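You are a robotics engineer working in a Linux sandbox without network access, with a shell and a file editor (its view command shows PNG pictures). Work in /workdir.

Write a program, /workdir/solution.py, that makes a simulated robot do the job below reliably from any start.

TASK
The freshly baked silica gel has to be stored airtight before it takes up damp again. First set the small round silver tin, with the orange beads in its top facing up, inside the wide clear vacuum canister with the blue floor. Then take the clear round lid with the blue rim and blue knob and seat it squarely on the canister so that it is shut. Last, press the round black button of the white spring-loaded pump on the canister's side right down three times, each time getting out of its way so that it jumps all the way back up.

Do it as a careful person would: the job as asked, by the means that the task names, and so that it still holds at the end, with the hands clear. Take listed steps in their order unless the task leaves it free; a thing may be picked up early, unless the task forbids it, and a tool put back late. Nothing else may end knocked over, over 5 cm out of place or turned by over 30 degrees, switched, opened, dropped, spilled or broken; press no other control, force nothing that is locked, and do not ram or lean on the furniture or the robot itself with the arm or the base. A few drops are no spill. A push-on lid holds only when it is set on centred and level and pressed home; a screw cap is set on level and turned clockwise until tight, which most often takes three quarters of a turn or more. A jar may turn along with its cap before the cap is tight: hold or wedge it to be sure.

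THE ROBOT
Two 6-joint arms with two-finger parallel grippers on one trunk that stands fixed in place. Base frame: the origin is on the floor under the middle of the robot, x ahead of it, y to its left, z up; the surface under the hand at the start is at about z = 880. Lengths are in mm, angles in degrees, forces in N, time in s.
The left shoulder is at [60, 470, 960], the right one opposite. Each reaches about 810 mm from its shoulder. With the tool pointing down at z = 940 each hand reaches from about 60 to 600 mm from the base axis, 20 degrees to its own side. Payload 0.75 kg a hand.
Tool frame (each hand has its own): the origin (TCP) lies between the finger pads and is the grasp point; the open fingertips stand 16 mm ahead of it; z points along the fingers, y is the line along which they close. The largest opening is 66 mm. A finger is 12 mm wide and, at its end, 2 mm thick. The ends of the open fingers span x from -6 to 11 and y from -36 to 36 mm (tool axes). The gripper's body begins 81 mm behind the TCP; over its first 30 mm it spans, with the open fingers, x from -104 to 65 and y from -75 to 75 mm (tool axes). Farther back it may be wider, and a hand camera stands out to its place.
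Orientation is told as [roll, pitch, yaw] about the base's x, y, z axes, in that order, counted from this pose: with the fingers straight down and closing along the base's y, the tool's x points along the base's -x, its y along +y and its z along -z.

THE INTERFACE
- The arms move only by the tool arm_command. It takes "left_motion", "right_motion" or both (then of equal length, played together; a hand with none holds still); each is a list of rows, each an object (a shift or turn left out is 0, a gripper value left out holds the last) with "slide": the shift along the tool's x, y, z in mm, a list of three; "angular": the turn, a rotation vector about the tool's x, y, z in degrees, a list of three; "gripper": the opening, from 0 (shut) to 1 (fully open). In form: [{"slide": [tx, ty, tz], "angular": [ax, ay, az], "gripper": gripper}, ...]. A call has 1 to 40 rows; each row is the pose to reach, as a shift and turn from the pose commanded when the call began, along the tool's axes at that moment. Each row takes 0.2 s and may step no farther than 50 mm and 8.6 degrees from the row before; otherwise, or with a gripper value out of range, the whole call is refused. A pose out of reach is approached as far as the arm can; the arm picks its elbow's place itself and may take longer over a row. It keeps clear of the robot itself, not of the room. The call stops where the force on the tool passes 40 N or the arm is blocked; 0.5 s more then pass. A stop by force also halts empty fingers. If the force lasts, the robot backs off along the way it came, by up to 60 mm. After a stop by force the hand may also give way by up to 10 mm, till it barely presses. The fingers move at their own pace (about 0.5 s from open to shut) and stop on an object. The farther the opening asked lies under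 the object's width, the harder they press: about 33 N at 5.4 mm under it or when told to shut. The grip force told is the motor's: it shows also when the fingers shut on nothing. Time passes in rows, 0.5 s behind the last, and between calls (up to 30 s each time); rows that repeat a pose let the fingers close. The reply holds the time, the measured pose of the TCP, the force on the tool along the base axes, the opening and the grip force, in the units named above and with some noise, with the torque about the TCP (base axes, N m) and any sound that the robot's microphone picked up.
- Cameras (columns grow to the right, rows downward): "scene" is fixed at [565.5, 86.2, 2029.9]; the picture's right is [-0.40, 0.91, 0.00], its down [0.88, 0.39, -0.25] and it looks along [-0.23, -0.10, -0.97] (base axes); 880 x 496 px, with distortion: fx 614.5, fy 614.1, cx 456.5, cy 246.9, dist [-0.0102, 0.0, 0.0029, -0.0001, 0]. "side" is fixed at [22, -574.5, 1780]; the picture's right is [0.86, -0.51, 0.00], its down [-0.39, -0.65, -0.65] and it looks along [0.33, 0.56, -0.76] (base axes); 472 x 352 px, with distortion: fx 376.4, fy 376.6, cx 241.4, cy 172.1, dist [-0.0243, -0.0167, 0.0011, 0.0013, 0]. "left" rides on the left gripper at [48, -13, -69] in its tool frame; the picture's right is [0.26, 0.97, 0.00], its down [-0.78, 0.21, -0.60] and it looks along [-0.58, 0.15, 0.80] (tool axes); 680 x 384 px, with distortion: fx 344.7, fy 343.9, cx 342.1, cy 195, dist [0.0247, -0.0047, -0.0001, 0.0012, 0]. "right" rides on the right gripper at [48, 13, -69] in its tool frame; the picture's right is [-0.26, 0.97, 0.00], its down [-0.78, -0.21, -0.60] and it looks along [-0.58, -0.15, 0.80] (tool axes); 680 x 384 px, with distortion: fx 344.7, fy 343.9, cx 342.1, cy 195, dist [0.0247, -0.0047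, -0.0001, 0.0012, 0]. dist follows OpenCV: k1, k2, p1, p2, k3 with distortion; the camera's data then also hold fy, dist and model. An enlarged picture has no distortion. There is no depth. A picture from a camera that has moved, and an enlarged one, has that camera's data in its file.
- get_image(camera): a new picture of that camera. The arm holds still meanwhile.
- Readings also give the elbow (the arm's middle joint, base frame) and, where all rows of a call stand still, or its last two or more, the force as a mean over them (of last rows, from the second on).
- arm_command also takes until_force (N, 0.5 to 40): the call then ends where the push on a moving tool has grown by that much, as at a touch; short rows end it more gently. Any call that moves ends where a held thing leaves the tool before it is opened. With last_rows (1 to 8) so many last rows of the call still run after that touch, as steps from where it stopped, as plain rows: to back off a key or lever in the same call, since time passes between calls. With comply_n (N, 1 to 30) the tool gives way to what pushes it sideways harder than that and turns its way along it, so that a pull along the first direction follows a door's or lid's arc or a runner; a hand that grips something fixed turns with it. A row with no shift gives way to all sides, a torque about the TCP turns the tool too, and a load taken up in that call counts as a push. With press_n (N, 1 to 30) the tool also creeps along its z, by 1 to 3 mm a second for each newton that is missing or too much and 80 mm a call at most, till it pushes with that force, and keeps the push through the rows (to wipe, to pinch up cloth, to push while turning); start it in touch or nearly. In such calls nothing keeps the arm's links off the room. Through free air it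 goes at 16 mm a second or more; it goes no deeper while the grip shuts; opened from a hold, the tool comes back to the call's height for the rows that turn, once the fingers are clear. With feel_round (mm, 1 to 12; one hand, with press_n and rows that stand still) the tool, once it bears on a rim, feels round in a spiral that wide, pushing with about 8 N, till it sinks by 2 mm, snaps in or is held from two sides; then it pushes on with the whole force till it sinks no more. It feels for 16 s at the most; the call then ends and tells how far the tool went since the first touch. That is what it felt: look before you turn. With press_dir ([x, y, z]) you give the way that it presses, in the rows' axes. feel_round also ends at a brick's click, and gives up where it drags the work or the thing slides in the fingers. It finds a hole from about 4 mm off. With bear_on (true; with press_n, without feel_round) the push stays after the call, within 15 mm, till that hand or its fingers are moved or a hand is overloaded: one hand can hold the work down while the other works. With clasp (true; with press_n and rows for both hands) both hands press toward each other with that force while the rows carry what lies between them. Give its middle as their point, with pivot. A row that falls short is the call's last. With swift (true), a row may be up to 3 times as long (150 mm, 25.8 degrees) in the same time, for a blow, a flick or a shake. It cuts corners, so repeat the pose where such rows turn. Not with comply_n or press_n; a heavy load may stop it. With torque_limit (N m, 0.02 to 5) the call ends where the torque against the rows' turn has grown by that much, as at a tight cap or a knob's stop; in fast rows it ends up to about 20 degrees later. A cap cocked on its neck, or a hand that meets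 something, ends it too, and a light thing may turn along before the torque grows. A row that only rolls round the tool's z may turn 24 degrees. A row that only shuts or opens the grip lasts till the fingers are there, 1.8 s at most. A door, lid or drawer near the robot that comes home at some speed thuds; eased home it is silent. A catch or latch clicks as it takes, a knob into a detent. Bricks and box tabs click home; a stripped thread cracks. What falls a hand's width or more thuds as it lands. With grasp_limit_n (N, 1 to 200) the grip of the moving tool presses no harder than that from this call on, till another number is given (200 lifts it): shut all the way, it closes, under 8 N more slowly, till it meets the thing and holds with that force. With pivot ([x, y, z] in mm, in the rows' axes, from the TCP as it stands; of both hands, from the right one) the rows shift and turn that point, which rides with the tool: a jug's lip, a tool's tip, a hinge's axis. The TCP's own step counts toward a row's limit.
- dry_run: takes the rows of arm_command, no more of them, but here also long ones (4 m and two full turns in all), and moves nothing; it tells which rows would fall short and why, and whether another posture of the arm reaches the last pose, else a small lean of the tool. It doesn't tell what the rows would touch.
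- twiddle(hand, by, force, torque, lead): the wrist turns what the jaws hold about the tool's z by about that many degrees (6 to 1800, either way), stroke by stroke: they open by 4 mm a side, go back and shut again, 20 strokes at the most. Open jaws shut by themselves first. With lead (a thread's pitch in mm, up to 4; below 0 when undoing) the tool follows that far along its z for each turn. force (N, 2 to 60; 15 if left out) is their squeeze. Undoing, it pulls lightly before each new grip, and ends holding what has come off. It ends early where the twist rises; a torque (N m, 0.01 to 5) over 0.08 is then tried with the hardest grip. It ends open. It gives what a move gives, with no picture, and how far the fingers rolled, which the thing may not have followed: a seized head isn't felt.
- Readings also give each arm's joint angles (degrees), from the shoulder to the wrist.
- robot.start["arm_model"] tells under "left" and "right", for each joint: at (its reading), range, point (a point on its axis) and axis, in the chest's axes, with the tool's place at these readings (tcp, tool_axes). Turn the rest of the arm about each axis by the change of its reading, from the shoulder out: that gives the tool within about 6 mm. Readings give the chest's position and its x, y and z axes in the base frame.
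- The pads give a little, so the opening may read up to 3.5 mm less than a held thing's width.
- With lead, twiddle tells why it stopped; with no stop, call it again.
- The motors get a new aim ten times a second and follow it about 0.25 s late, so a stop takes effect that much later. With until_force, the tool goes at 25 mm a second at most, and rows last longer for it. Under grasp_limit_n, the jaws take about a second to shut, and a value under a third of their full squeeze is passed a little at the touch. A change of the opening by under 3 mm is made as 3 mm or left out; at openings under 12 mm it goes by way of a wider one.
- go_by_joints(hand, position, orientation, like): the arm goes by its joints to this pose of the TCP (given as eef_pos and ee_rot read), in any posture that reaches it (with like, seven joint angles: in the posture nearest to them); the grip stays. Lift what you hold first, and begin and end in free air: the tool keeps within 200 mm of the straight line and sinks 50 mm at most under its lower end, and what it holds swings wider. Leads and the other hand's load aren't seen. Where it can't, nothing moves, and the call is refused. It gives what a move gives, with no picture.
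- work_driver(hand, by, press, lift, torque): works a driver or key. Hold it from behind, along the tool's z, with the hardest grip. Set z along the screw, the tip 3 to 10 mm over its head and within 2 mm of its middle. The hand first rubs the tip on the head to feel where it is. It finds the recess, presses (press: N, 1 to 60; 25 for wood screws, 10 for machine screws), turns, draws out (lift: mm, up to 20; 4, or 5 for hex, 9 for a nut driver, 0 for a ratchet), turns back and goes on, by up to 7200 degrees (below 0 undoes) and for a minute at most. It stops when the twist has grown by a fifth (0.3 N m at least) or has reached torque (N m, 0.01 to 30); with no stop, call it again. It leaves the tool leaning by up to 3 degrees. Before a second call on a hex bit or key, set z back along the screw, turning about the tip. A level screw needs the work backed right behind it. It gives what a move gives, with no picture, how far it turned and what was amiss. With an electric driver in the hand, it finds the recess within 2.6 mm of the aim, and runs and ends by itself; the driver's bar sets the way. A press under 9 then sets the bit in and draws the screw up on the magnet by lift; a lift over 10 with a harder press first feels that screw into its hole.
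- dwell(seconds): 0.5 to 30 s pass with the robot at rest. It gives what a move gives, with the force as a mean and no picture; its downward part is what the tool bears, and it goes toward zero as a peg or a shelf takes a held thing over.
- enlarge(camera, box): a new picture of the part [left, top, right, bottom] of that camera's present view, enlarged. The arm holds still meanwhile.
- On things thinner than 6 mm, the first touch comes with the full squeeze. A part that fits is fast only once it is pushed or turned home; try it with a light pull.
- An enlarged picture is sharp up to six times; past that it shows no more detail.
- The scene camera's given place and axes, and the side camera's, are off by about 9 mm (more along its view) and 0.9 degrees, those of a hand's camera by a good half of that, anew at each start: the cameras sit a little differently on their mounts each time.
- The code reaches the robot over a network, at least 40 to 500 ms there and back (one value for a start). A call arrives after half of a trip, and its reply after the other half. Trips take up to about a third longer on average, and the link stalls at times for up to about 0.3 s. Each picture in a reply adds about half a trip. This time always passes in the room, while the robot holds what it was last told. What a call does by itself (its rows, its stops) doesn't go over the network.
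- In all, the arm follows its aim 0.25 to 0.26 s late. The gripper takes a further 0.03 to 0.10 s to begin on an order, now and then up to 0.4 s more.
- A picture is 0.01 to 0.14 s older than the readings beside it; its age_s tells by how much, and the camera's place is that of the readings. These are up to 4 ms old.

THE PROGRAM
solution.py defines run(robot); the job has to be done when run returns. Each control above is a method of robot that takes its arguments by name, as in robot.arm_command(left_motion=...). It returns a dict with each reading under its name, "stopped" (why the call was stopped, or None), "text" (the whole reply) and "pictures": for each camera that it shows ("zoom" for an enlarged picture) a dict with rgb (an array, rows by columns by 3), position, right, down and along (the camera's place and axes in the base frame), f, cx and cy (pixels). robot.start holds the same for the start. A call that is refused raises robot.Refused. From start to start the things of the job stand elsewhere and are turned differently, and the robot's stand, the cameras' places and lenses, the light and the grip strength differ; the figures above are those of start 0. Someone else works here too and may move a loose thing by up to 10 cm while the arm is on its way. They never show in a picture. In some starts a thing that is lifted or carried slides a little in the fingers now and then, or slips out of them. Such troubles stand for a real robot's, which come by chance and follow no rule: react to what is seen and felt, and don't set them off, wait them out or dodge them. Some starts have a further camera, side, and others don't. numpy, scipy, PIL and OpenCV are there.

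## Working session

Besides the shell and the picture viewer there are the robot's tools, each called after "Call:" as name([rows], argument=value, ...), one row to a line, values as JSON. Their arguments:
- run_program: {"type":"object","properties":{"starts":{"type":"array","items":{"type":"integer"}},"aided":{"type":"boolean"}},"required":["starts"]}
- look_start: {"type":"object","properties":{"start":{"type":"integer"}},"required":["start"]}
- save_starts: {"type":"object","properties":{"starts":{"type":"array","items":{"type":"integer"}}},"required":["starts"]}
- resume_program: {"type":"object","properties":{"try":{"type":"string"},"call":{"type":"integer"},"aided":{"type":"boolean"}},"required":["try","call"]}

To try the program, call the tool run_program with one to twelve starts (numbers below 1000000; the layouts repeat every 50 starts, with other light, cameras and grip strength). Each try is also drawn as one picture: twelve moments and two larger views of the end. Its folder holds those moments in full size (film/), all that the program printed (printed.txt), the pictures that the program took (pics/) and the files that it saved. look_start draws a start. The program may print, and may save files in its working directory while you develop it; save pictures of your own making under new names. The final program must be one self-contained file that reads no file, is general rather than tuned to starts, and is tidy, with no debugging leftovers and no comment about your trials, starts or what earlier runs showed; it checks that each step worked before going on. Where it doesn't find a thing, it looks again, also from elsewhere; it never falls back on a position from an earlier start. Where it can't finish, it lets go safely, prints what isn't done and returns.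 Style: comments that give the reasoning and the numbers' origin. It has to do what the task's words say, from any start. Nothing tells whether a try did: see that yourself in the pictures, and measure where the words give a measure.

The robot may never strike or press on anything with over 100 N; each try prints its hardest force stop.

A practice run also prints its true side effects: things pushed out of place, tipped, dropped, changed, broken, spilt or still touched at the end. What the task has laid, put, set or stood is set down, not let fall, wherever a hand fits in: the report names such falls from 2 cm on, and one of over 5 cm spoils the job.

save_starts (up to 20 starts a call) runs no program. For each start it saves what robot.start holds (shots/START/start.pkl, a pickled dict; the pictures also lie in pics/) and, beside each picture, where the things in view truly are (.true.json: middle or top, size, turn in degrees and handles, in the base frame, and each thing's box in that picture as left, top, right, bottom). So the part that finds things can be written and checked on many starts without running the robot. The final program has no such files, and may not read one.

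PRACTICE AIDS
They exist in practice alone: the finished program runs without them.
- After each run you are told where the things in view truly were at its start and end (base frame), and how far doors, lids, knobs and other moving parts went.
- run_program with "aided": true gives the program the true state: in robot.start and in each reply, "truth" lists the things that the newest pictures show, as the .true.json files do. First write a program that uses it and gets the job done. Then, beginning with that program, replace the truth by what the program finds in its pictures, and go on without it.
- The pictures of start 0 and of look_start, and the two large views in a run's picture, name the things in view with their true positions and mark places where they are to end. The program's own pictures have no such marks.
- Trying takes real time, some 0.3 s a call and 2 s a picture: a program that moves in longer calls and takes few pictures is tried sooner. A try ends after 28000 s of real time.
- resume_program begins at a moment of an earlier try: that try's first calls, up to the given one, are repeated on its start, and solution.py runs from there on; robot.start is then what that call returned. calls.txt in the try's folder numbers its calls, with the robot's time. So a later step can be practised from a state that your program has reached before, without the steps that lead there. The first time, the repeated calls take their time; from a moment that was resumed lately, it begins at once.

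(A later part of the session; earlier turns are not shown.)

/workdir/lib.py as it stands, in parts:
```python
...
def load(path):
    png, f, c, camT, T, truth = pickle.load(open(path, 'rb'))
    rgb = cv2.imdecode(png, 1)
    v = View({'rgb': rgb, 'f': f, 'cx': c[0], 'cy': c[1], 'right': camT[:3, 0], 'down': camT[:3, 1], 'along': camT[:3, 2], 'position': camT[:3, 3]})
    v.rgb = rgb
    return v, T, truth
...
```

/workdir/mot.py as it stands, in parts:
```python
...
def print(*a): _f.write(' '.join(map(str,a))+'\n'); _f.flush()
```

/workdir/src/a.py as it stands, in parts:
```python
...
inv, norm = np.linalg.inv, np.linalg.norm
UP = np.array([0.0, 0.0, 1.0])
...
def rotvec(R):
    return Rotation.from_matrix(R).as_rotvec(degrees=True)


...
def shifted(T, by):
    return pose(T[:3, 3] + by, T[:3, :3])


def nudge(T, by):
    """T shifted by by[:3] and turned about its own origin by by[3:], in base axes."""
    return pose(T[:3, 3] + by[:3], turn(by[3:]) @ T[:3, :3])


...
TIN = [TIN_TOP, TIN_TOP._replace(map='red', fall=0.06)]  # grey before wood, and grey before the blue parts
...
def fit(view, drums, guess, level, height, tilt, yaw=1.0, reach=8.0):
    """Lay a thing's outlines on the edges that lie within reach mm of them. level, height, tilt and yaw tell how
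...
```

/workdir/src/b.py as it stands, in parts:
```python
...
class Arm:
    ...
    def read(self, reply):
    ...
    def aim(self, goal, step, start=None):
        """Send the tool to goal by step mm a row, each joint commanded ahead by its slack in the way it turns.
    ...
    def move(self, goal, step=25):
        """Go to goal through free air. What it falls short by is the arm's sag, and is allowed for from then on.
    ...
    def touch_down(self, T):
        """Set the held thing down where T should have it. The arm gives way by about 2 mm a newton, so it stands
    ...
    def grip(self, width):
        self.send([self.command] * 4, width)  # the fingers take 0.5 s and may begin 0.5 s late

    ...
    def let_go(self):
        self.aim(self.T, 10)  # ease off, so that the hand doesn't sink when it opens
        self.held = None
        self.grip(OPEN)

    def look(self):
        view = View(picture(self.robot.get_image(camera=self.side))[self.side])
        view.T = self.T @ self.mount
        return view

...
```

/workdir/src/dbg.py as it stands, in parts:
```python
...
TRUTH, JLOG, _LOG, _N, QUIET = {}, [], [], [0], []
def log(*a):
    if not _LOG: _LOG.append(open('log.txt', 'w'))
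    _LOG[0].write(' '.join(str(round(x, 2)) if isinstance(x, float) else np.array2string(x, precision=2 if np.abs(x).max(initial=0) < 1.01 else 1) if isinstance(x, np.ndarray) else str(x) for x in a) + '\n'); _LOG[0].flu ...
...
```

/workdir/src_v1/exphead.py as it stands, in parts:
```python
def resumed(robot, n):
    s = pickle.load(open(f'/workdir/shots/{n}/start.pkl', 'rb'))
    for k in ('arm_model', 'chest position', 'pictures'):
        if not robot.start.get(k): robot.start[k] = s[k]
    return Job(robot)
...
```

```bash
cd /workdir && cat runs/030_start25/log.txt | cut -c1-200 | head -120; ls runs/030_start25; ls runs
```

```text
===== store_tin
  r [ 290 -475 1160] err [ 0.  -4.2 -1.1] [ 1.   0.4 -0. ] sag [0 0 0] F [12  0 12] w 66.0  
sighting [ 588. -136.  880.] 0.98632145
  fit1 can S [535.   15.4 880.6] [-0.03  0.3  -0.27] [0.88 0.55 1.   1.  ] true [540.0, 10.0, 886.0]
  r [ 411 -111 1125] err [ 2.7  5.5 -2.2] [-1.6  0.1 -0.2] sag [0 4 1] F [-14 -15 -11] w 66.0  
right mount [-1.7  3.6 -1.5 -0.2 -0.  -0.2] 0.92
  fit2 can H [560.9  -5.7 877.3] [-3.2 -3.  -3.1] [0.69 0.63 0.86 0.17] true [540.0, 10.0, 886.0]
  fit3 can H [560.9  -5.7 877.2] [-3.1 -3.  -3.1] [0.69 0.63 0.86 0.17] true [540.0, 10.0, 886.0]
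bare 0 86
shift [ 7.7 -0.7 -0.6] level [542.7  14.7 876.2]
sighting [ 437.5 -248.   880. ] 1.0
right swing 0.0 tilt 35 merit 20.0
  r [ 358 -295 1085] err [-4.7 -2.6 -0.5] [ 0.6 -0.4  0.3] sag [-3 -1  3] F [10  7  6] w 66.0  
  r [ 358 -295 1008] err [ 0.9 -0.3  2.8] [0.1 0.2 0. ] sag [2 1 4] F [ 0 -1  8] w 66.0  
  fit4 tin H [ 442.9 -251.3  879.4] [-3.7 -2.6 -0. ] [1. 0.] true [438.0, -249.0, 891.0] 0
  fit5 tin H [ 442.9 -251.3  879.4] [-3.7 -2.6 -0. ] [1. 0.] true [438.0, -249.0, 891.0] 0
  r [ 386 -278  956] err [0.3 2.  0.4] [ 0.2  0.3 -0.1] sag [1 2 1] F [1 1 8] w 66.0  
  fit6 tin H [ 439.6 -242.9  881.8] [-2.9 -2.7 -0. ] [1. 0.] true [438.0, -249.0, 891.0] 0
  r [ 388 -269  932] err [-0.2 -1.1 -1.5] [-0.4  0.1 -0.2] sag [1 0 1] F [2 2 7] w 66.0  
  fit7 tin H [ 437.4 -239.8  882.9] [-2.5 -2.3 -0. ] [1. 0.] true [438.0, -249.0, 891.0] 0
  r [ 389 -267  906] err [1.1 0.9 0.7] [-0.1 -0.1 -0.1] sag [1 1 2] F [0 3 6] w 66.0  
  fit8 tin H [ 435.6 -237.1  882.7] [-2.2 -2.4 -0. ] [0.93 0.  ] true [438.0, -249.0, 891.0] 0
  r [ 408 -252  906] err [-2.3 -1.3 -0.6] [-0.  -0.2  0.3] sag [0 0 1] F [-8 -9  1] w 66.0  
  fit9 tin H [ 435.8 -237.6  882.6] [-2.2 -2.5 -0. ] [1. 0.] true [438.0, -249.0, 891.0] 0
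  r [ 431 -239  906] err [0.  1.8 0.5] [-0.   0.2 -0.1] sag [2 1 2] F [-11  -7   0] w 66.0  
  fit10 tin H [ 438.1 -234.7  882.4] [-2.3 -2.4 -0. ] [0.68 0.  ] true [439.0, -245.0, 891.0] 0
  r [ 431 -239  906] err [1.6 0.7 0.4] [ 0.1  0.2 -0.5] sag [ 2 -1  1] F [-5 -5  3] w 64.6  
way in 41 -10 [32 24  0] 23.16
  r [ 433 -238 1085] err [ 1.2 -4.2 -2.9] [0.1 0.2 0.2] sag [ 2 -1  1] F [  0   2 -10] w 64.6  
  r [ 530   -9 1085] err [ 2.6  5.8 -7.3] [-0.7  0.3 -0.2] sag [1 3 4] F [-20 -23 -12] w 64.6  
bare 1 86
  r [ 550   12 1020] err [-0.9 -3.6 -0.5] [-0.1 -0.2  0.2] sag [-2 -2 12] F [4 4 7] w 64.6  
bare 1 86
  r [558  21 985] err [0.5 2.7 0.2] [-0.1  0.2 -0.4] sag [-1  1 12] F [-22 -24  -4] w 64.6  
bare 1 86
  r [563  26 960] err [-1.2 -2.3 -4.7] [-0.2  0.2 -0.1] sag [-1 -1 12] F [2 3 5] w 64.6  
bare 2 86
  r [567  31 935] err [-0.9 -1.4  4. ] [ 0.1 -0.2  0.2] sag [ 0  1 17] F [-22 -24  -2] w 64.6  
  r [569  33 901] err [ 0.2  2.4 11.3] [ 0.8 -1.   0.3] sag [ 1  2 13] F [ 0 -2 11] w 64.6  
  r [569  35 913] err [0.  0.4 0. ] [ 0.1 -0.2 -0.1] sag [ 1  2 13] F [-5 -6  6] w 64.6  
  r [569  35 913] err [-0.1  1.2 -0.8] [ 0.2 -0.2  0.3] sag [ 1  2 13] F [2 2 5] w 66.0  
  r [561  31 902] err [0.9 2.9 7.3] [ 0.5 -0.7  0.6] sag [ 1  2 13] F [24 26  2] w 66.0  
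  r [561  31 934] err [-0.9  3.5 -4.6] [0.1 0.1 0.4] sag [ 1  2 13] F [ -2  -1 -10] w 66.0  
  fit11 tin H [578.7  51.3 890.1] [-1.3 -1.9 -0. ] [0.1  0.03] true [570.0, 29.0, 917.0] 1
  r [562  32 912] err [ 0.4 -2.2  1.3] [-0.   0.  -0.2] sag [ 2 -1 17] F [5 7 5] w 66.0  
  r [561  31 902] err [ 2.1 -0.2  5.8] [ 0.3 -0.8 -0.1] sag [ 1  1 16] F [14 14  9] w 66.0  
  r [561  31 934] err [ 1.2  0.6 -0.9] [-0.1 -0.2 -0.2] sag [ 1  1 16] F [ 4  4 -8] w 66.0  
  fit12 tin H [570.5  35.9 888.3] [-2.   0.9  0. ] [0.31 0.  ] true [572.0, 26.0, 922.0] 0
  r [562  32 912] err [ 0.4 -1.2  3.8] [ 0.1 -0.1  0.1] sag [ 0  0 17] F [4 6 6] w 66.0  
  r [561  31 902] err [0.9 1.6 3.6] [ 0.4 -0.8  0.3] sag [ 0  1 13] F [17 16  9] w 66.0  
  r [561  31 934] err [-1.6  1.8 -3.3] [0.1 0.3 0.2] sag [ 0  1 13] F [ 2  4 -9] w 66.0  
  fit13 tin H [568.5  37.5 888. ] [-2.6  0.8  0. ] [0.36 0.  ] true [570.0, 27.0, 923.0] 1
  r [562  32 912] err [-1.  -3.7  4.2] [-0.1  0.1 -0.1] sag [ 1  0 17] F [5 6 5] w 66.0  
  r [567  31 935] err [ 1.   3.1 -0.2] [ 0.2 -0.4  0. ] sag [ 2  3 12] F [-25 -26  -4] w 66.0  
  r [563  26 960] err [ 0.7  0.4 -5. ] [-0.3  0.2  0. ] sag [ 1  0 13] F [26 30  0] w 66.0  
  r [558  21 985] err [ 0.2 -0.8 -3.9] [-0.4  0.8  0. ] sag [ 0  0 18] F [ 0  2 -9] w 66.0  
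  r [ 550   12 1020] err [1.1 1.1 1.2] [-0.1 -0.  -0.4] sag [ 0  1 22] F [10 10 -4] w 66.0  
TROUBLE the tin isn't seen standing free
  r [ 530   -9 1085] err [-0.9  2.7 10.6] [ 1.1 -0.8  0.6] sag [-1 -1 20] F [19 22  9] w 66.0  
  r [ 290 -475 1160] err [ 0.9 -5.2  5.5] [ 1.4 -0.4 -0.5] sag [ 0 -3 10] F [  1   1 -10] w 66.0  
sighting [ 598.5 -136.   880. ] 0.9791931
  fit14 can S [542.7  14.7 880.3] [-0.07  0.32 -0.27] [0.88 0.55 1.   1.  ] true [540.0, 10.0, 886.0]
sighting [546. 165. 880.] 0.42966238
sighting [ 675.5 -143.   880. ] 0.51881516
  r [ 251 -279 1190] err [0.6 2.1 5.4] [-1.  -0.4  0. ] sag [-1  2  4] F [ -8  -8 -15] w 66.0  
  r [ 290 -475 1160] err [-0.8 -0.8 -1.8] [0.9 0.4 0.1] sag [-1  0 -1] F [1 1 8] w 66.0  
sighting [ 392.  -125.5  880. ] 0.47503704
  r [ 326 -423 1190] err [ 0.   3.6 -1.5] [-0.3 -0.1 -0. ] sag [-1  1  1] F [-12  -3 -15] w 66.0  
  r [ 290 -475 1160] err [-2.3 -2.9  0.8] [ 0.5 -0.2  0. ] sag [-1 -3  2] F [12  1 10] w 66.0  
sighting [ 563.5 -517.5  880. ] 0.43496716
  l [ 251  279 1190] err [ 1.2 -1.1 -4.5] [ 0.6  0.1 -0. ] sag [0 0 0] F [ -6   8 -10] w 66.0  
  l [ 290  475 1160] err [-0.9  0.8  4.6] [-0.7  0.1  0.1] sag [-1  1  4] F [ 1 -2  8] w 66.0  
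sighting [ 640.5 -115.   880. ] 0.7801883
TROUBLE no hand has room to take the tin
sighting [ 598.5 -136.   880. ] 0.98009413
  fit15 can S [542.7  14.7 880.1] [-0.06  0.31 -0.27] [0.89 0.53 1.   1.  ] true [540.0, 10.0, 886.0]
sighting [546. 165. 880.] 0.42750135
sighting [ 675.5 -143.   880. ] 0.5164139
  r [ 251 -279 1190] err [ 3.1 -0.6  0.8] [-0.9 -0.4 -0.2] sag [2 0 1] F [ -8  -9 -15] w 66.0  
  r [ 290 -475 1160] err [-1.2 -2.6 -1.1] [0.8 0.6 0.1] sag [-1  1  1] F [1 2 7] w 66.0  
sighting [ 395.5 -129.   880. ] 0.46148133
  r [ 326 -423 1190] err [ 0.9 -0.1  0.9] [-0.3  0.   0. ] sag [0 3 2] F [-11  -3 -14] w 66.0  
  r [ 290 -475 1160] err [0.3 2.  0.1] [ 0.4 -0.2  0.1] sag [-1  3  1] F [11  1 10] w 66.0  
sighting [ 563.5 -521.   880. ] 0.40708324
  l [ 251  279 1190] err [-0.4 -1.4 -3.5] [ 0.9 -0.1  0.2] sag [0 0 0] F [ -7  10 -14] w 66.0  
  l [ 290  475 1160] err [1.5 0.9 3.6] [-0.9  0.3 -0.4] sag [0 2 3] F [-1  0  5] w 66.0  
sighting [ 640.5 -115.   880. ] 0.7779538
TROUBLE no hand has room to take the tin
sighting [ 598.5 -136.   880. ] 0.97928536
  fit16 can S [542.7  14.7 880.2] [-0.05  0.32 -0.27] [0.88 0.53 1.   1.  ] true [540.0, 10.0, 886.0]
sighting [546. 165. 880.] 0.43020847
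sighting [ 675.5 -143.   880. ] 0.5178874
  r [ 251 -279 1190] err [-0.3 -0.5 -1.4] [-1.2 -0.2  0. ] sag [-1  1  1] F [ -9  -8 -14] w 66.0  
  r [ 290 -475 1160] err [-3.4  0.4 -0.1] [1.2 0.5 0.3] sag [-1  2  2] F [-2  1  4] w 66.0  
sighting [ 388.5 -132.5  880. ] 0.48293346
  r [ 326 -423 1190] err [3.5 0.1 1. ] [-0.4 -0.1 -0.5] sag [2 1 2] F [-11  -3 -15] w 66.0  
  r [ 290 -475 1160] err [-1.5 -0.6  0.3] [ 0.3 -0.2  0. ] sag [-1  1  1] F [12  1 11] w 66.0  
sighting [ 563.5 -531.5  880. ] 0.3833346
  l [ 251  279 1190] err [-2.6 -2.  -4.2] [ 0.8 -0.1  0.2] sag [-1  1  0] F [ -8  10 -13] w 66.0  
  l [ 290  475 1160] err [2.1 3.8 0.8] [-0.9  0.2 -0.1] sag [1 3 4] F [ 1 -1  8] w 66.0  
sighting [ 640.5 -111.5  880. ] 0.76598716
TROUBLE no hand has room to take the tin
sighting [ 598.5 -136.   880. ] 0.97906077
  fit17 can S [542.7  14.7 880.3] [-0.07  0.33 -0.27] [0.88 0.57 1.   1.  ] true [540.0, 10.0, 886.0]
sighting [549.5 165.  880. ] 0.42543823
sighting [ 675.5 -143.   880. ] 0.5129865
  r [ 251 -279 1190] err [ 2.  -1.1  0.1] [-0.7 -0.3  0.1] sag [0 2 1] F [ -7  -9 -14] w 66.0  
  r [ 290 -475 1160] err [-0.7  0.  -1.7] [0.5 0.6 0.3] sag [-2  3  1] F [1 2 7] w 66.0  
sighting [ 504.  -230.5  880. ] 0.48320273
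  r [ 326 -423 1190] err [ 1.7 -0.3  1.4] [-0.2 -0.3 -0.3] sag [-1  3  2] F [-12  -4 -16] w 66.0  
  r [ 290 -475 1160] err [-1.6  1.   0. ] [ 0.2  0.1 -0. ] sag [-3  3  1] F [11  0 11] w 66.0  
sighting [ 570.5 -528.   880. ] 0.39813593
  l [ 251  279 1190] err [-0.9 -2.4 -1.6] [ 0.9 -0.5  0.1] sag [-1 -1  3] F [ -7   9 -12] w 66.0  
  l [ 290  475 1160] err [-0.8  1.7  2.3] [-0.9  0.4 -0.2] sag [0 1 5] F [ 0 -1  7] w 66.0  
sighting [ 640.5 -115.   880. ] 0.7660306
TROUBLE no hand has room to take the tin
sighting [ 598.5 -136.   880. ] 0.98160106
  fit18 can S [542.7  14.8 879.7] [-0.02  0.27 -0.27] [0.89 0.52 1.   1.  ] true [540.0, 10.0, 886.0]
sighting [546. 165. 880.] 0.4296146
sighting [ 675.5 -143.   880. ] 0.5182042
calls.txt
end.jpg
film
film.png
fit_001_can.jpg
fit_001_can.pkl
fit_002_can.jpg
fit_002_can.pkl
fit_003_can.jpg
fit_003_can.pkl
fit_004_tin.jpg
fit_004_tin.pkl
fit_005_tin.jpg
fit_005_tin.pkl
fit_006_tin.jpg
fit_006_tin.pkl
fit_007_tin.jpg
fit_007_tin.pkl
fit_008_tin.jpg
fit_008_tin.pkl
fit_009_tin.jpg
fit_009_tin.pkl
fit_010_tin.jpg
fit_010_tin.pkl
fit_011_tin.jpg
fit_011_tin.pkl
fit_012_tin.jpg
fit_012_tin.pkl
fit_013_tin.jpg
fit_013_tin.pkl
fit_014_can.jpg
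fit_014_can.pkl
fit_015_can.jpg
fit_015_can.pkl
fit_016_can.jpg
fit_016_can.pkl
fit_017_can.jpg
fit_017_can.pkl
fit_018_can.jpg
fit_018_can.pkl
fit_019_can.jpg
fit_019_can.pkl
fit_020_can.jpg
fit_020_can.pkl
fit_021_can.jpg
fit_021_can.pkl
fit_022_can.jpg
fit_022_can.pkl
fit_023_can.jpg
fit_023_can.pkl
fit_024_can.jpg
fit_024_can.pkl
jlog.pkl
log.txt
pics
printed.txt
solution.py
003_start0
004_start0
005_start0
006_start0
007_start0
008_start0
008_start1
008_start2
009_start0
009_start1
010_start0
011_start0
011_start2
012_start0
013_start0
014_start0
015_start1
016_start19
016_start2
016_start22
016_start30
016_start5
016_start8
017_start22
018_start22
019_start22
020_start19
020_start22
020_start8
021_start17
021_start2
021_start20
021_start28
021_start3
021_start30
021_start33
021_start38
021_start4
021_start5
021_start6
021_start7
022_start3
023_start3
024_start3
025_start10
025_start11
025_start12
025_start13
025_start14
025_start15
025_start16
025_start18
025_start3
025_start4
025_start7
025_start9
026_start3
027_start3
028_start0
028_start1
028_start14
028_start21
028_start23
028_start24
028_start25
028_start26
028_start27
028_start29
028_start31
028_start32
029_start22
029_start24
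029_start25
029_start3
029_start30
029_start34
029_start35
029_start36
029_start37
029_start39
030_start24
030_start25
```

```bash
cd /workdir && cat lib.py | head -40; python3 - <<'E'
import json,glob
for n in (0,1,25):
    f=glob.glob(f'shots/{n}/pics/*scene*.true.json')[0]
    d=json.load(open(f))
    d=d if isinstance(d,list) else d.get('things',d)
    for t in d:
        if 'tin' in t['name']: print(t)
E
```

```text
import pickle, glob, sys, time
import numpy as np, cv2
exec(''.join(l for f in ('a', 'b', 'c') for l in open(f'/workdir/src/{f}.py') if not l.rstrip().endswith('# DEBUG')))
np.set_printoptions(precision=2, suppress=True, linewidth=200)
def load(path):
    png, f, c, camT, T, truth = pickle.load(open(path, 'rb'))
    rgb = cv2.imdecode(png, 1)
    v = View({'rgb': rgb, 'f': f, 'cx': c[0], 'cy': c[1], 'right': camT[:3, 0], 'down': camT[:3, 1], 'along': camT[:3, 2], 'position': camT[:3, 3]})
    v.rgb = rgb
    return v, T, truth
def draw(v, T, drums, scale=1):
    im = cv2.resize(v.rgb[..., ::-1].copy(), None, fx=scale, fy=scale, interpolation=cv2.INTER_CUBIC)
    for d in drums:
        for u in outline(v, T, d)[1]:
            u = (u + 0.5) * scale - 0.5
            if np.abs(u).max() < 5000: cv2.circle(im, (int(u[0] * 8), int(u[1] * 8)), 6, (0, 0, 255), -1, cv2.LINE_AA, 3)
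    return im
{'name': 'silica gel tin', 'centre': [356.0, -266.0, 891.0], 'size': [66.0, 66.0, 22.0], 'yaw': 155.0, 'tilt': 0, 'foot_top_z': [880.0, 902.0], 'box': [316, 210, 353, 246]}
{'name': 'glue tin', 'centre': [610.0, -570.0, 885.0], 'size': [70.0, 70.0, 11.0], 'yaw': 90.0, 'tilt': 0, 'foot_top_z': [880.0, 891.0], 'box': [108, 267, 150, 306]}
{'name': 'silica gel tin', 'centre': [504.0, -288.0, 891.0], 'size': [66.0, 66.0, 22.0], 'yaw': 51.0, 'tilt': 0, 'foot_top_z': [880.0, 902.0], 'box': [233, 283, 275, 325]}
{'name': 'silica gel tin', 'centre': [438.0, -249.0, 891.0], 'size': [66.0, 66.0, 22.0], 'yaw': 134.0, 'tilt': 0, 'foot_top_z': [880.0, 902.0], 'box': [316, 342, 352, 379]}
```

```bash
cd /workdir && cat > t22.py <<'E'
import glob,re,pickle,numpy as np,os
rows=[]
for d in sorted(glob.glob('runs/0[123]*_start*')):
    if not os.path.exists(d+'/log.txt'): continue
    L=open(d+'/log.txt').read().split('\n')
    last=None;prevw=66
    for i,l in enumerate(L):
        m=re.match(r'\s+fit(\d+) tin H',l)
        if m: last=int(m.group(1))
        m=re.match(r'\s+r \[.* w ([\d.]+)',l)
        if m:
            w=float(m.group(1))
            if prevw>65.8 and 60<w<65.5 and last:
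                try: P=pickle.load(open(f'{d}/fit_{last:03d}_tin.pkl','rb'))
                except Exception: prevw=w; continue
                t=P[5].get('silica gel tin',{})
                C=P[3]
                mount=np.array([[-0.256,-0.776,-0.577],[0.967,-0.205,-0.153],[0,-0.597,0.803]])
                Rt=C[:3,:3]@mount.T
                y=Rt[:,1]; az=np.degrees(np.arctan2(y[1],y[0]))-90
                T=P[4]
                # outcome: truth heights at the following release checks
                out=[]
                for l2 in L[i+1:]:
                    if '=====' in l2 or 'sighting' in l2: break
                    m2=re.match(r'\s+fit\d+ tin H.* true \[.*, ([\d.]+)\]',l2)
                    if m2: out.append(float(m2.group(1)))
                rows.append((d,w,az,t.get('turn',t.get('yaw')),out,[k for k in t]))
            prevw=w
print(rows[0][5])
for r in sorted(rows,key=lambda r:r[1]): 
    print(r[0][5:],r[1],round(r[2],1),r[3],None if r[3] is None else round((r[3]-r[2])%22.5,1),r[4])
E
python3 t22.py
```

```text
['name', 'centre', 'size', 'yaw', 'tilt', 'foot_top_z']
025_start14 63.6 21.9 8.0 8.6 [897.0]
025_start7 63.6 30.4 -139.0 10.6 []
028_start14 63.6 21.5 8.0 9.0 [897.0]
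021_start33 63.7 28.4 -92.0 14.6 []
025_start15 63.7 24.4 122.0 7.6 [897.0]
028_start27 63.7 11.4 -157.0 11.6 [897.0]
016_start2 63.8 26.9 -75.0 10.6 [1070.0]
021_start17 63.8 24.8 -94.0 16.2 []
021_start6 63.8 28.1 -30.0 9.4 []
025_start10 63.8 16.8 48.0 8.7 [897.0]
025_start9 63.8 29.6 134.0 14.4 [897.0]
020_start8 63.9 22.5 -103.0 9.5 []
021_start20 63.9 33.1 107.0 6.4 []
025_start3 63.9 25.8 172.0 11.2 []
025_start3 63.9 25.5 173.0 12.5 []
025_start13 64.0 29.0 37.0 8.0 [897.0]
028_start0 64.0 33.4 155.0 9.1 [897.0]
025_start11 64.1 17.4 65.0 2.6 [897.0]
015_start1 64.2 32.5 52.0 19.5 [1057.0]
016_start5 64.2 33.0 -151.0 18.5 [1061.0]
021_start28 64.2 18.3 -106.0 10.7 []
021_start3 64.2 35.6 158.0 9.9 []
025_start4 64.2 26.1 -10.0 8.9 [897.0]
016_start8 64.3 11.3 -96.0 5.2 [891.0, 891.0, 891.0, 891.0, 891.0, 891.0, 1048.0]
016_start8 64.3 11.7 -96.0 4.8 [1048.0]
021_start2 64.3 32.5 -74.0 6.0 []
021_start38 64.3 16.9 147.0 17.6 []
021_start5 64.3 31.4 -150.0 21.1 []
025_start18 64.3 45.6 -108.0 3.9 [897.0, 897.0]
028_start21 64.3 37.0 75.0 15.5 []
016_start22 64.4 47.4 5.0 2.6 [1059.0]
016_start30 64.4 24.4 92.0 0.1 [1063.0]
020_start22 64.4 46.1 5.0 3.9 []
021_start30 64.4 24.6 96.0 3.9 []
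025_start16 64.4 23.0 50.0 4.5 [897.0]
028_start23 64.4 14.7 -96.0 1.8 [897.0]
028_start29 64.4 31.4 171.0 4.6 [897.0]
028_start32 64.4 27.3 115.0 20.2 [897.0]
021_start4 64.5 31.6 -10.0 3.4 []
025_start3 64.5 26.6 168.0 6.4 []
028_start1 64.5 22.3 49.0 4.2 [897.0]
028_start31 64.5 32.4 -130.0 17.6 [897.0]
020_start19 64.6 35.1 56.0 20.9 []
028_start24 64.6 31.6 121.0 21.9 [897.0]
028_start26 64.6 31.4 166.0 22.1 [897.0]
030_start24 64.6 31.7 122.0 0.3 [897.0]
030_start25 64.6 30.7 138.0 17.3 [917.0, 922.0, 923.0]
025_start12 64.7 28.7 -103.0 3.3 []
021_start3 64.8 31.0 167.0 1.0 []
```

```bash
cd /workdir && sed -n 15,42p runs/030_start25/calls.txt | cut -c1-160; cat e1.py | head -40
```

```text
15 19.2 s arm_command
16 19.4 s get_image
17 20.8 s arm_command
18 21.0 s get_image
19 22.7 s arm_command
20 22.9 s get_image
21 24.5 s arm_command
22 27.9 s arm_command
23 31.0 s arm_command
24 31.2 s enlarge
25 33.4 s arm_command
26 33.6 s enlarge
27 35.4 s arm_command
28 35.6 s enlarge
29 37.2 s arm_command
30 37.4 s enlarge
31 38.8 s arm_command
32 41.1 s arm_command
33 42.2 s arm_command
34 43.7 s arm_command
35 45.6 s arm_command
36 47.1 s arm_command
37 47.3 s get_image
38 48.8 s arm_command
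39 50.5 s arm_command
40 52.2 s arm_command
41 52.3 s get_image
42 53.8 s arm_command
def run(robot):
    job = resumed(robot, 3)
    job.do(job.store_tin)
    job.right.park()
    job.left.park()
    final(robot, job)
```

```bash
cd /workdir && cat > e1.py <<'E'
def run(robot):
    job = resumed(robot, 25)
    arm = job.right
    T0 = arm.T.copy()
    ahead = np.cross(T0[:3, 1], UP); ahead /= norm(ahead)
    arm.held = np.eye(4)
    base = shifted(T0, -22 * UP)
    for roll in (0, -3, 3, -1.5, 1.5, -4.5, 0):
        T = nudge(base, np.r_[0, 0, 0, roll * ahead])
        arm.held = np.eye(4)
        arm.move(shifted(T, 15 * UP), 12)
        arm.look(); log('held', TRUTH['silica gel tin'])
        arm.touch_down(T)
        low = arm.T
        arm.let_go()
        arm.move(shifted(low, 22 * UP), 12)
        arm.look(); t = TRUTH['silica gel tin']; log('ROLL', roll, t['centre'], t['yaw'], t['tilt'])
        arm.move(shifted(low, 1 * UP), 12)
        arm.grip(0)
E
cat src/a.py src/b.py src/c.py src/dbg.py src/exphead.py e1.py > solution.py
```

```text
(no output)
```

Call:
resume_program(try="runs/030_start25", call=31, aided=true)

```text
start 25: the program crashed; ended at 66 s after 22 calls; force stops 1, the hardest at 40 N; side effects: none; picture: runs/031_start25/film.png
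truly, at the start (base frame, mm): silica gel tin middle [438.0, -249.0, 891.0], turned 134.0 degrees; vacuum canister inside top [540.0, 10.0, 886.0], turned 0.0 degrees; canister lid middle [500.0, 300.0, 898.0], turned 90.0 degrees; vacuum canister middle [540.0, -13.0, 922.0], turned 0.0 degrees; vacuum pump middle [490.0, -140.0, 1014.0], slid to -0.0 (shut 0.0, open 45.0); air valve middle [595.0, -140.0, 922.0], slid to -0.0 (shut 0.0, open 2.0)
truly, at the end (base frame, mm): silica gel tin middle [559.0, 45.0, 897.0], turned 139.0 degrees; vacuum canister inside top [540.0, 10.0, 886.0], turned 0.0 degrees; canister lid middle [500.0, 300.0, 898.0], turned 90.0 degrees; vacuum canister middle [540.0, -13.0, 922.0], turned 0.0 degrees; vacuum pump middle [490.0, -140.0, 1014.0], slid to -0.0 (shut 0.0, open 45.0); air valve middle [595.0, -140.0, 922.0], slid to -0.0 (shut 0.0, open 2.0); printed gear middle [673.0, -158.0, 893.0], turned 162.0 degrees; belt pulley middle [660.0, 200.0, 889.0], turned -79.0 degrees; belt pulley middle [735.0, 165.0, 889.0], turned 174.0 degrees; printed gear middle [738.0, -159.0, 893.0], turned 28.0 degrees; printed gear middle [673.0, -220.0, 893.0], turned 75.0 degrees; test cube middle [835.0, 35.0, 890.0], turned 151.0 degrees; assembly bench drawer two middle [535.0, 234.0, 764.0], slid to 0.0 (shut 0.0, open 380.0); belt pulley middle [730.0, 235.0, 889.0], turned -147.0 degrees; parts tray middle [705.0, -220.0, 889.0], turned -90.0 degrees; test cube middle [845.0, -25.0, 890.0], turned 34.0 degrees
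truly, parts that move: vacuum pump slides from 0 (shut) to 45 (open) mm: -0 at the start, -0 to -0 on the way, -0 at the end; air valve slides from 0 (shut) to 2 (open) mm: -0 at the start, -0 to -0 on the way, -0 at the end; assembly bench drawer three slides from 0 (shut) to 380 (open) mm: 0 at the start, 0 to 0 on the way, 0 at the end; assembly bench drawer two slides from 0 (shut) to 380 (open) mm: 0 at the start, 0 to 0 on the way, 0 at the end
Traceback (most recent call last):
  File "solution.py", line 1063, in run
    arm.move(shifted(T, 15 * UP), 12)
    ~~~~~~~~^^^^^^^^^^^^^^^^^^^^^^^^^
  File "solution.py", line 493, in move
    whole = self.aim(goal, step) or self.aim(goal, step / 2)
            ~~~~~~~~^^^^^^^^^^^^
  File "solution.py", line 488, in aim
    return self.send(commands[1:] + commands[-1:])
           ~~~~~~~~~^^^^^^^^^^^^^^^^^^^^^^^^^^^^^^
  File "solution.py", line 468, in send
    raise Trouble(f'what the {self.side} hand held has slipped out')
<run_path>.Trouble: what the right hand held has slipped out
```

```bash
cd /workdir && cat runs/031_start25/log.txt | cut -c1-190
```

```text
  r [566  29 932] err [ 0.4  1.2 -1.1] [ 0.5 -0.2 -0. ] sag [0 0 0] F [18 19  3] w 64.6  
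held {'name': 'silica gel tin', 'centre': [576.0, 26.0, 918.0], 'size': [66.0, 66.0, 22.0], 'yaw': 146.0, 'tilt': 7, 'foot_top_z': [902.0, 934.0]}
  r [566  29 903] err [3.4 4.  8.8] [ 0.4 -1.3  0.6] sag [ 0 -1  1] F [10 13 16] w 64.6  
  r [566  29 893] err [ 4.8  5.6 17.6] [ 0.8 -2.   0.8] sag [ 0 -1  1] F [12 14 19] w 64.6  
  r [571  35 911] err [ 2.4  2.1 -0.1] [-0.2 -0.6  0.2] sag [ 0 -1  1] F [ 6  7 11] w 64.6  
  r [571  35 911] err [ 2.4  2.6 -2.6] [-0.1 -0.5  0.4] sag [ 0 -1  1] F [3 3 8] w 66.0  
  r [571  35 933] err [  0.3   2.  -12.4] [-0.6  0.3  0.3] sag [ 0 -1  1] F [ 4  6 -7] w 66.0  
ROLL 0 [581.0, 31.0, 910.0] 147.0 1
  r [571  35 912] err [-1.3 -1.6 -3.4] [-0.5  0.6 -0.1] sag [-1 -3 13] F [-8 -9 -1] w 66.0 stopped in row 2 (right hand): the force on the tool passed its limit  
  r [571  35 912] err [-1.5 -2.7 13.4] [ 0.2 -0.4 -0.2] sag [-1 -3 13] F [25 26 -2] w 66.0  
  r [571  35 912] err [-1.4 -2.8 13.8] [ 0.4 -0.2 -0.2] sag [ 1 -1  0] F [12 13  0] w 64.9  
  r [566  29 932] err [-1.6 -1.  -3.7] [-0.5  0.6 -0.2] sag [ 1 -1  0] F [-24 -27  -3] w 64.3  
held {'name': 'silica gel tin', 'centre': [575.0, 24.0, 918.0], 'size': [66.0, 66.0, 22.0], 'yaw': 141.0, 'tilt': 2, 'foot_top_z': [905.0, 931.0]}
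  r [566  29 903] err [-0.2  0.9  4.1] [ 0.2 -0.3  0.4] sag [2 0 4] F [13 16 11] w 64.3  
  r [566  29 893] err [ 0.7  1.7 13.8] [ 0.8 -1.1  0.5] sag [2 0 4] F [14 20 15] w 64.3  
  r [567  31 907] err [0.2 0.3 0. ] [ 0.1 -0.2  0.3] sag [2 0 4] F [ 8 12  7] w 64.3  
  r [567  31 907] err [-0.1 -1.  -3.3] [-0.1  0.2 -0. ] sag [2 0 4] F [5 6 4] w 66.0  
  r [567  31 929] err [ 0.6 -0.9  0. ] [-0.1 -0.   0.2] sag [2 0 4] F [12 14 -5] w 66.0  
ROLL -3 [579.0, 25.0, 897.0] 141.0 0
  r [567  31 908] err [ 3.7  2.1 16.1] [ 0.8 -1.9  0.8] sag [2 1 4] F [16 18 16] w 66.0  
  r [567  31 908] err [ 5.   0.3 16.4] [ 1.2 -1.5 -0.1] sag [ -2  -1 -12] F [-11 -13   7] w 0.0  
  r [566  29 932] err [-3.3 -3.1 -8.7] [-0.3  1.4 -1.1] sag [ -2  -1 -12] F [-9 -9 -7] w 0.0  
```

```bash
cd /workdir && cat > e1.py <<'E'
ROLL = -3
def run(robot):
    job = resumed(robot, 25)
    arm = job.right
    T0 = arm.T.copy()
    ahead = np.cross(T0[:3, 1], UP); ahead /= norm(ahead)
    base = shifted(T0, -25 * UP)
    T = nudge(base, np.r_[0, 0, 0, ROLL * ahead])
    arm.held = np.eye(4)
    arm.move(shifted(T, 15 * UP), 12)
    arm.look(); log('held', TRUTH['silica gel tin'])
    arm.touch_down(T)
    arm.look(); log('down', TRUTH['silica gel tin'])
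    low = arm.T
    arm.let_go()
    arm.look(); log('open', TRUTH['silica gel tin'])
    arm.move(shifted(low, 22 * UP), 12)
    arm.move(shifted(low, 25 * UP), 12)
    arm.look(); t = TRUTH['silica gel tin']; log('ROLL', ROLL, t['centre'], t['yaw'], t['tilt'])
E
cat src/a.py src/b.py src/c.py src/dbg.py src/exphead.py e1.py > solution.py
```

```text
(no output)
```

Call:
resume_program(try="runs/030_start25", call=31, aided=true)

```text
start 25: the program ran to its end; ended at 48 s after 10 calls; force stops 0; side effects: none; picture: runs/032_start25/film.png
truly, at the start (base frame, mm): silica gel tin middle [438.0, -249.0, 891.0], turned 134.0 degrees; vacuum canister inside top [540.0, 10.0, 886.0], turned 0.0 degrees; canister lid middle [500.0, 300.0, 898.0], turned 90.0 degrees; vacuum canister middle [540.0, -13.0, 922.0], turned 0.0 degrees; vacuum pump middle [490.0, -140.0, 1014.0], slid to -0.0 (shut 0.0, open 45.0); air valve middle [595.0, -140.0, 922.0], slid to -0.0 (shut 0.0, open 2.0)
truly, at the end (base frame, mm): silica gel tin middle [580.0, 26.0, 897.0], turned 145.0 degrees; vacuum canister inside top [540.0, 10.0, 886.0], turned 0.0 degrees; canister lid middle [500.0, 300.0, 898.0], turned 90.0 degrees; vacuum canister middle [540.0, -13.0, 922.0], turned 0.0 degrees; vacuum pump middle [490.0, -140.0, 1014.0], slid to -0.0 (shut 0.0, open 45.0); air valve middle [595.0, -140.0, 922.0], slid to -0.0 (shut 0.0, open 2.0); belt pulley middle [660.0, 200.0, 889.0], turned -79.0 degrees; printed gear middle [673.0, -158.0, 893.0], turned 162.0 degrees; belt pulley middle [735.0, 165.0, 889.0], turned 174.0 degrees; printed gear middle [738.0, -159.0, 893.0], turned 28.0 degrees; printed gear middle [673.0, -220.0, 893.0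], turned 75.0 degrees; test cube middle [835.0, 35.0, 890.0], turned 151.0 degrees; belt pulley middle [730.0, 235.0, 889.0], turned -147.0 degrees; assembly bench drawer two middle [535.0, 234.0, 764.0], slid to 0.0 (shut 0.0, open 380.0); parts tray middle [705.0, -220.0, 889.0], turned -90.0 degrees; test cube middle [845.0, -25.0, 890.0], turned 34.0 degrees
truly, parts that move: vacuum pump slides from 0 (shut) to 45 (open) mm: -0 at the start, -0 to -0 on the way, -0 at the end; air valve slides from 0 (shut) to 2 (open) mm: -0 at the start, -0 to -0 on the way, -0 at the end; assembly bench drawer two slides from 0 (shut) to 380 (open) mm: 0 at the start, 0 to 0 on the way, 0 at the end
```

```bash
cd /workdir && cat runs/032_start25/log.txt | cut -c1-190
```

```text
  r [566  29 929] err [ -1.6   2.1 -12.8] [-0.2  0.6  0.3] sag [0 0 0] F [0 0 4] w 64.6  
held {'name': 'silica gel tin', 'centre': [574.0, 26.0, 902.0], 'size': [66.0, 66.0, 22.0], 'yaw': 146.0, 'tilt': 4, 'foot_top_z': [888.0, 916.0]}
  r [566  29 900] err [ 0.9  2.8 12.4] [ 0.6 -0.6  0.1] sag [ 2 -2 13] F [23 28  4] w 64.6  
down {'name': 'silica gel tin', 'centre': [577.0, 26.0, 898.0], 'size': [66.0, 66.0, 22.0], 'yaw': 145.0, 'tilt': 2, 'foot_top_z': [886.0, 911.0]}
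  r [567  32 913] err [2.8 0.1 6.7] [ 0.4 -0.6 -0.4] sag [ 2 -2 13] F [18 22  0] w 64.6  
  r [567  32 913] err [2.8 0.1 7. ] [ 0.5 -0.5 -0.3] sag [ 2 -2 13] F [ 0  1 -3] w 66.0  
open {'name': 'silica gel tin', 'centre': [580.0, 26.0, 897.0], 'size': [66.0, 66.0, 22.0], 'yaw': 146.0, 'tilt': 0, 'foot_top_z': [886.0, 908.0]}
  r [567  32 935] err [ 1.7  2.5 14.5] [ 0.8 -0.8 -0.2] sag [ 2 -2 13] F [-11 -14  -6] w 66.0  
  r [567  32 938] err [ 0.2 -0.9 -8.7] [-0.5  0.2  0. ] sag [ 0 -5 -2] F [-8 -8 -5] w 66.0  
ROLL -3 [580.0, 26.0, 897.0] 145.0 0
```

```bash
cd /workdir && cat > e1.py <<'E'
def run(robot):
    job = resumed(robot, 25)
    arm = job.right
    T0 = shifted(arm.T, -19 * UP)
    ahead = np.cross(T0[:3, 1], UP); ahead /= norm(ahead)
    for roll in (4, -4, 0):
        low = nudge(T0, np.r_[0, 0, 0, roll * ahead])
        arm.move(shifted(low, 10 * ahead + 3 * UP), 12)
        arm.aim(shifted(low, -10 * UP), 3)
        arm.move(shifted(low, 22 * UP), 12)
        arm.look(); t = TRUTH['silica gel tin']; log('ROLL', roll, t['centre'], t['yaw'], t['tilt'])
        if t['centre'][2] < 899: break
E
cat src/a.py src/b.py src/c.py src/dbg.py src/exphead.py e1.py > solution.py
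```

```text
(no output)
```

Call:
resume_program(try="runs/030_start25", call=40, aided=true)

```text
start 25: the program ran to its end; ended at 65 s after 12 calls; force stops 3, the hardest at 40 N; side effects: fresh gel is still touched; picture: runs/033_start25/film.png
truly, at the start (base frame, mm): silica gel tin middle [438.0, -249.0, 891.0], turned 134.0 degrees; vacuum canister inside top [540.0, 10.0, 886.0], turned 0.0 degrees; canister lid middle [500.0, 300.0, 898.0], turned 90.0 degrees; vacuum canister middle [540.0, -13.0, 922.0], turned 0.0 degrees; vacuum pump middle [490.0, -140.0, 1014.0], slid to -0.0 (shut 0.0, open 45.0); air valve middle [595.0, -140.0, 922.0], slid to -0.0 (shut 0.0, open 2.0)
truly, at the end (base frame, mm): silica gel tin middle [571.0, 26.0, 922.0], turned 146.0 degrees; canister lid middle [500.0, 300.0, 898.0], turned 90.0 degrees; vacuum canister middle [540.0, -13.0, 922.0], turned 0.0 degrees; vacuum pump middle [490.0, -140.0, 1014.0], slid to -0.0 (shut 0.0, open 45.0); air valve middle [595.0, -140.0, 922.0], slid to -0.0 (shut 0.0, open 2.0); belt pulley middle [660.0, 200.0, 889.0], turned -79.0 degrees; printed gear middle [673.0, -158.0, 893.0], turned 162.0 degrees; belt pulley middle [735.0, 165.0, 889.0], turned 174.0 degrees; printed gear middle [738.0, -159.0, 893.0], turned 28.0 degrees; printed gear middle [673.0, -220.0, 893.0], turned 75.0 degrees; belt pulley middle [730.0, 235.0, 889.0], turned -147.0 degrees; test cube middle [835.0, 35.0, 890.0], turned 151.0 degrees; assembly bench drawer two middle [535.0, 234.0, 764.0], slid to 0.0 (shut 0.0, open 380.0); parts tray middle [705.0, -220.0, 889.0], turned -90.0 degrees; test cube middle [845.0, -25.0, 890.0], turned 34.0 degrees;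 test cube middle [845.0, 90.0, 890.0], turned 88.0 degrees
truly, parts that move: vacuum pump slides from 0 (shut) to 45 (open) mm: -0 at the start, -0 to -0 on the way, -0 at the end; air valve slides from 0 (shut) to 2 (open) mm: -0 at the start, -0 to -0 on the way, -0 at the end; assembly bench drawer two slides from 0 (shut) to 380 (open) mm: 0 at the start, 0 to 0 on the way, 0 at the end
```

```bash
cd /workdir && cat runs/033_start25/log.txt | cut -c1-190
```

```text
  r [570  37 917] err [ 1.4  2.9 23. ] [ 1.4 -0.9  0.3] sag [0 0 0] F [-25 -25  -3] w 66.0  
  r [562  31 904] err [ 7.3  5.9 23.3] [ 0.8 -0.4  0.2] sag [ -1  -3 -23] F [-3 -3 -3] w 66.0 stopped in row 4 (right hand): the force on the tool passed its limit  
  r [562  31 936] err [ -2.   -3.2 -27.4] [-1.5  1.3 -0.4] sag [ -1  -3 -23] F [18 18 -4] w 66.0  
ROLL 4 [570.0, 23.0, 899.0] 145.0 3
  r [570  37 917] err [-0.5 -0.4  2.2] [0.  0.2 0.3] sag [1 0 4] F [-23 -28  -2] w 66.0  
  r [562  31 904] err [5.1 3.7 8.9] [-0.1  0.1 -0. ] sag [1 1 2] F [-19 -22  -3] w 66.0 stopped in row 4 (right hand): the force on the tool passed its limit  
  r [562  31 936] err [  1.    0.6 -10.7] [-0.8  0.1 -0.2] sag [1 1 2] F [25 28 -2] w 66.0  
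ROLL -4 [574.0, 26.0, 914.0] 146.0 4
  r [570  37 917] err [ 0.4 -0.3  5.7] [ 0.3 -0.3 -0.2] sag [ 0  0 13] F [-15 -15   1] w 66.0  
  r [562  31 904] err [ 6.5  3.7 11.4] [-0.1  0.1 -0.3] sag [0 0 7] F [-19 -22  -4] w 66.0 stopped in row 4 (right hand): the force on the tool passed its limit  
  r [562  31 936] err [-0.7  0.3 -3.7] [-0.1  0.3  0.2] sag [0 0 7] F [24 25 -1] w 66.0  
ROLL 0 [571.0, 26.0, 922.0] 146.0 1
```

```bash
cd /workdir && cat > t23.py <<'E'
from lib import *
import re,os
mount=np.array([[-0.256,-0.776,-0.577],[0.967,-0.205,-0.153],[0,-0.597,0.803]])
def roll(v,T):
    Rt=v.T[:3,:3]@mount.T; y=Rt[:,1]; a=np.cross(y,UP); a/=norm(a)
    r=rotvec(T[:3,:3]); return r@a, r@y
for d in sorted(glob.glob('runs/02[58]_start*')+glob.glob('runs/030*')):
    L=open(d+'/log.txt').read().split('\n')
    can=tin=rel=None; gripped=False
    for l in L:
        if 'seat_lid' in l: break
        m=re.match(r'\s+fit(\d+) (\w+) H',l)
        if m:
            f=f'{d}/fit_{int(m.group(1)):03d}_{m.group(2)}.pkl'
            if m.group(2)=='can': can=f
            elif not gripped: tin=f
            elif rel is None: rel=f
        if 'way in' in l: gripped=True
    if not (can and tin and rel): continue
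    out=[]
    for f in (can,tin):
        v,T,_=load(f); out.append(roll(v,T))
    v,T,tr=load(rel)
    T2,s=fit(v,TIN,T,4,6,10,reach=3); out.append(roll(v,T2))
    print(d[5:].ljust(12),'roll',np.array(out)[:,0].round(1),'pitch',np.array(out)[:,1].round(1),s, tr['silica gel tin']['centre'][2])
E
python3 t23.py
```

```text
025_start10  roll [-2.4 -2.  -2.7] pitch [-1.  -2.1 -1.5] [0. 1.] 897.0
025_start11  roll [-3.3 -4.6 -4.1] pitch [-1.9 -2.9 -2.8] [0.08 0.69] 897.0
025_start12  roll [4.3 4.2 5.2] pitch [-0.1 -1.2  0.1] [0.32 0.32] 897.0
025_start13  roll [-1.  -0.1 -0. ] pitch [-0.9 -1.7 -1.7] [0.17 0.74] 897.0
025_start14  roll [-1.3 -2.7 -3.2] pitch [ 0.1 -0.9 -1.5] [0.51 0.22] 897.0
025_start15  roll [-1.4 -3.7 -3.3] pitch [1.1 0.  0.3] [0. 1.] 897.0
025_start16  roll [1.4 2.1 3.6] pitch [-0.1 -1.   3. ] [0.  0.5] 897.0
025_start18  roll [ 1.1 -0.5 -5.5] pitch [-3.2 -4.5  1.5] [0.03 0.29] 897.0
025_start3   roll [3.  1.2 1.4] pitch [-0.6 -1.8 -2.1] [1. 0.] 891.0
025_start4   roll [3.3 2.5 3.5] pitch [-0.9 -1.8 -2. ] [0.   0.79] 897.0
025_start7   roll [-1.5 -1.9 -2.2] pitch [-4.1 -4.6 -4.4] [0. 1.] 897.0
025_start9   roll [0.  1.2 1.1] pitch [ 0.8 -0.   0.3] [0.12 0.79] 897.0
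028_start0   roll [1.3 0.5 0.7] pitch [ 0.2 -0.7  0.1] [0.12 0.75] 897.0
028_start1   roll [1.3 2.3 2.5] pitch [-1.4  1.2 -1.9] [0.   0.67] 897.0
028_start14  roll [-1.3 -2.7 -2.8] pitch [ 0.1 -0.9 -0.9] [0.43 0.43] 897.0
028_start21  roll [2.  0.8 1. ] pitch [2.  1.2 1.2] [0.99 0.  ] 891.0
028_start23  roll [-0.1  0.4  0.5] pitch [1.5 0.8 1. ] [0.14 0.74] 897.0
028_start24  roll [ 1.2 -0.9 -0.7] pitch [-0.7 -1.4 -0.7] [0.26 0.38] 897.0
028_start26  roll [2.3 2.6 2. ] pitch [-1.5 -0.7 -2. ] [0.06 0.81] 897.0
028_start27  roll [3.2 1.8 2.4] pitch [ 1.3 -0.   0.7] [0.   0.93] 897.0
028_start29  roll [-1.7 -2.5 -3. ] pitch [-2.2 -3.  -2.7] [0.17 0.72] 897.0
028_start31  roll [-0.5  0.4  0.4] pitch [ 0.7 -0.4 -0.3] [0.   0.79] 897.0
028_start32  roll [3.6 3.6 3.3] pitch [ 1.4 -0.2  1.4] [0.   0.93] 897.0
030_start24  roll [ 1.1 -0.8 -0.4] pitch [-0.8 -1.4 -1.4] [0.   0.94] 897.0
030_start25  roll [-4.3 -3.2 -3.2] pitch [ 0.2 -0.9 -2.9] [0.11 0.04] 917.0
```

```bash
cd /workdir && for d in runs/02[0158]_start* runs/030*; do awk '/store_tin/{s=1} /seat_lid/{s=0} s&&/^sighting/{v=$NF} /swing|way in/{ } s&&/swing/{printf "%s ", substr(v,1,4)}' $d/log.txt; done; echo; ls runs/030_start25/pics | head -60
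```

```text
0.78 1.0 1.0 1.0 1.0 1.0 1.0 1.0 1.0 0.60 0.60 0.96 1.0 1.0 1.0 1.0 1.0 0.94 1.0 1.0 1.0 1.0 1.0 1.0 1.0 1.0 1.0 1.0 1.0 1.0 1.0 1.0 1.0 1.0 1.0 1.0 0.98 1.0 1.0 1.0 1.0 1.0 1.0 1.0 1.0 1.0 1.0 1.0 1.0 1.0 1.0 1.0 1.0 1.0 1.0 1.0 1.0 1.0 1.0 1.0 1.0 1.0 1.0 
000_left.json
000_left.png
000_right.json
000_right.png
000_scene.json
000_scene.png
000_side.json
000_side.png
002_scene.json
002_scene.png
003_zoom.json
003_zoom.png
005_right.json
005_right.png
006_right.json
006_right.png
007_zoom.json
007_zoom.png
011_right.json
011_right.png
014_right.json
014_right.png
016_right.json
016_right.png
018_right.json
018_right.png
021_right.json
021_right.png
023_right.json
023_right.png
028_zoom.json
028_zoom.png
031_zoom.json
031_zoom.png
033_zoom.json
033_zoom.png
035_zoom.json
035_zoom.png
044_right.json
044_right.png
049_right.json
049_right.png
054_right.json
054_right.png
064_scene.json
064_scene.png
065_zoom.json
065_zoom.png
066_side.json
066_side.png
068_right.json
068_right.png
072_right.json
072_right.png
076_left.json
076_left.png
078_scene.json
078_scene.png
079_zoom.json
079_zoom.png
```

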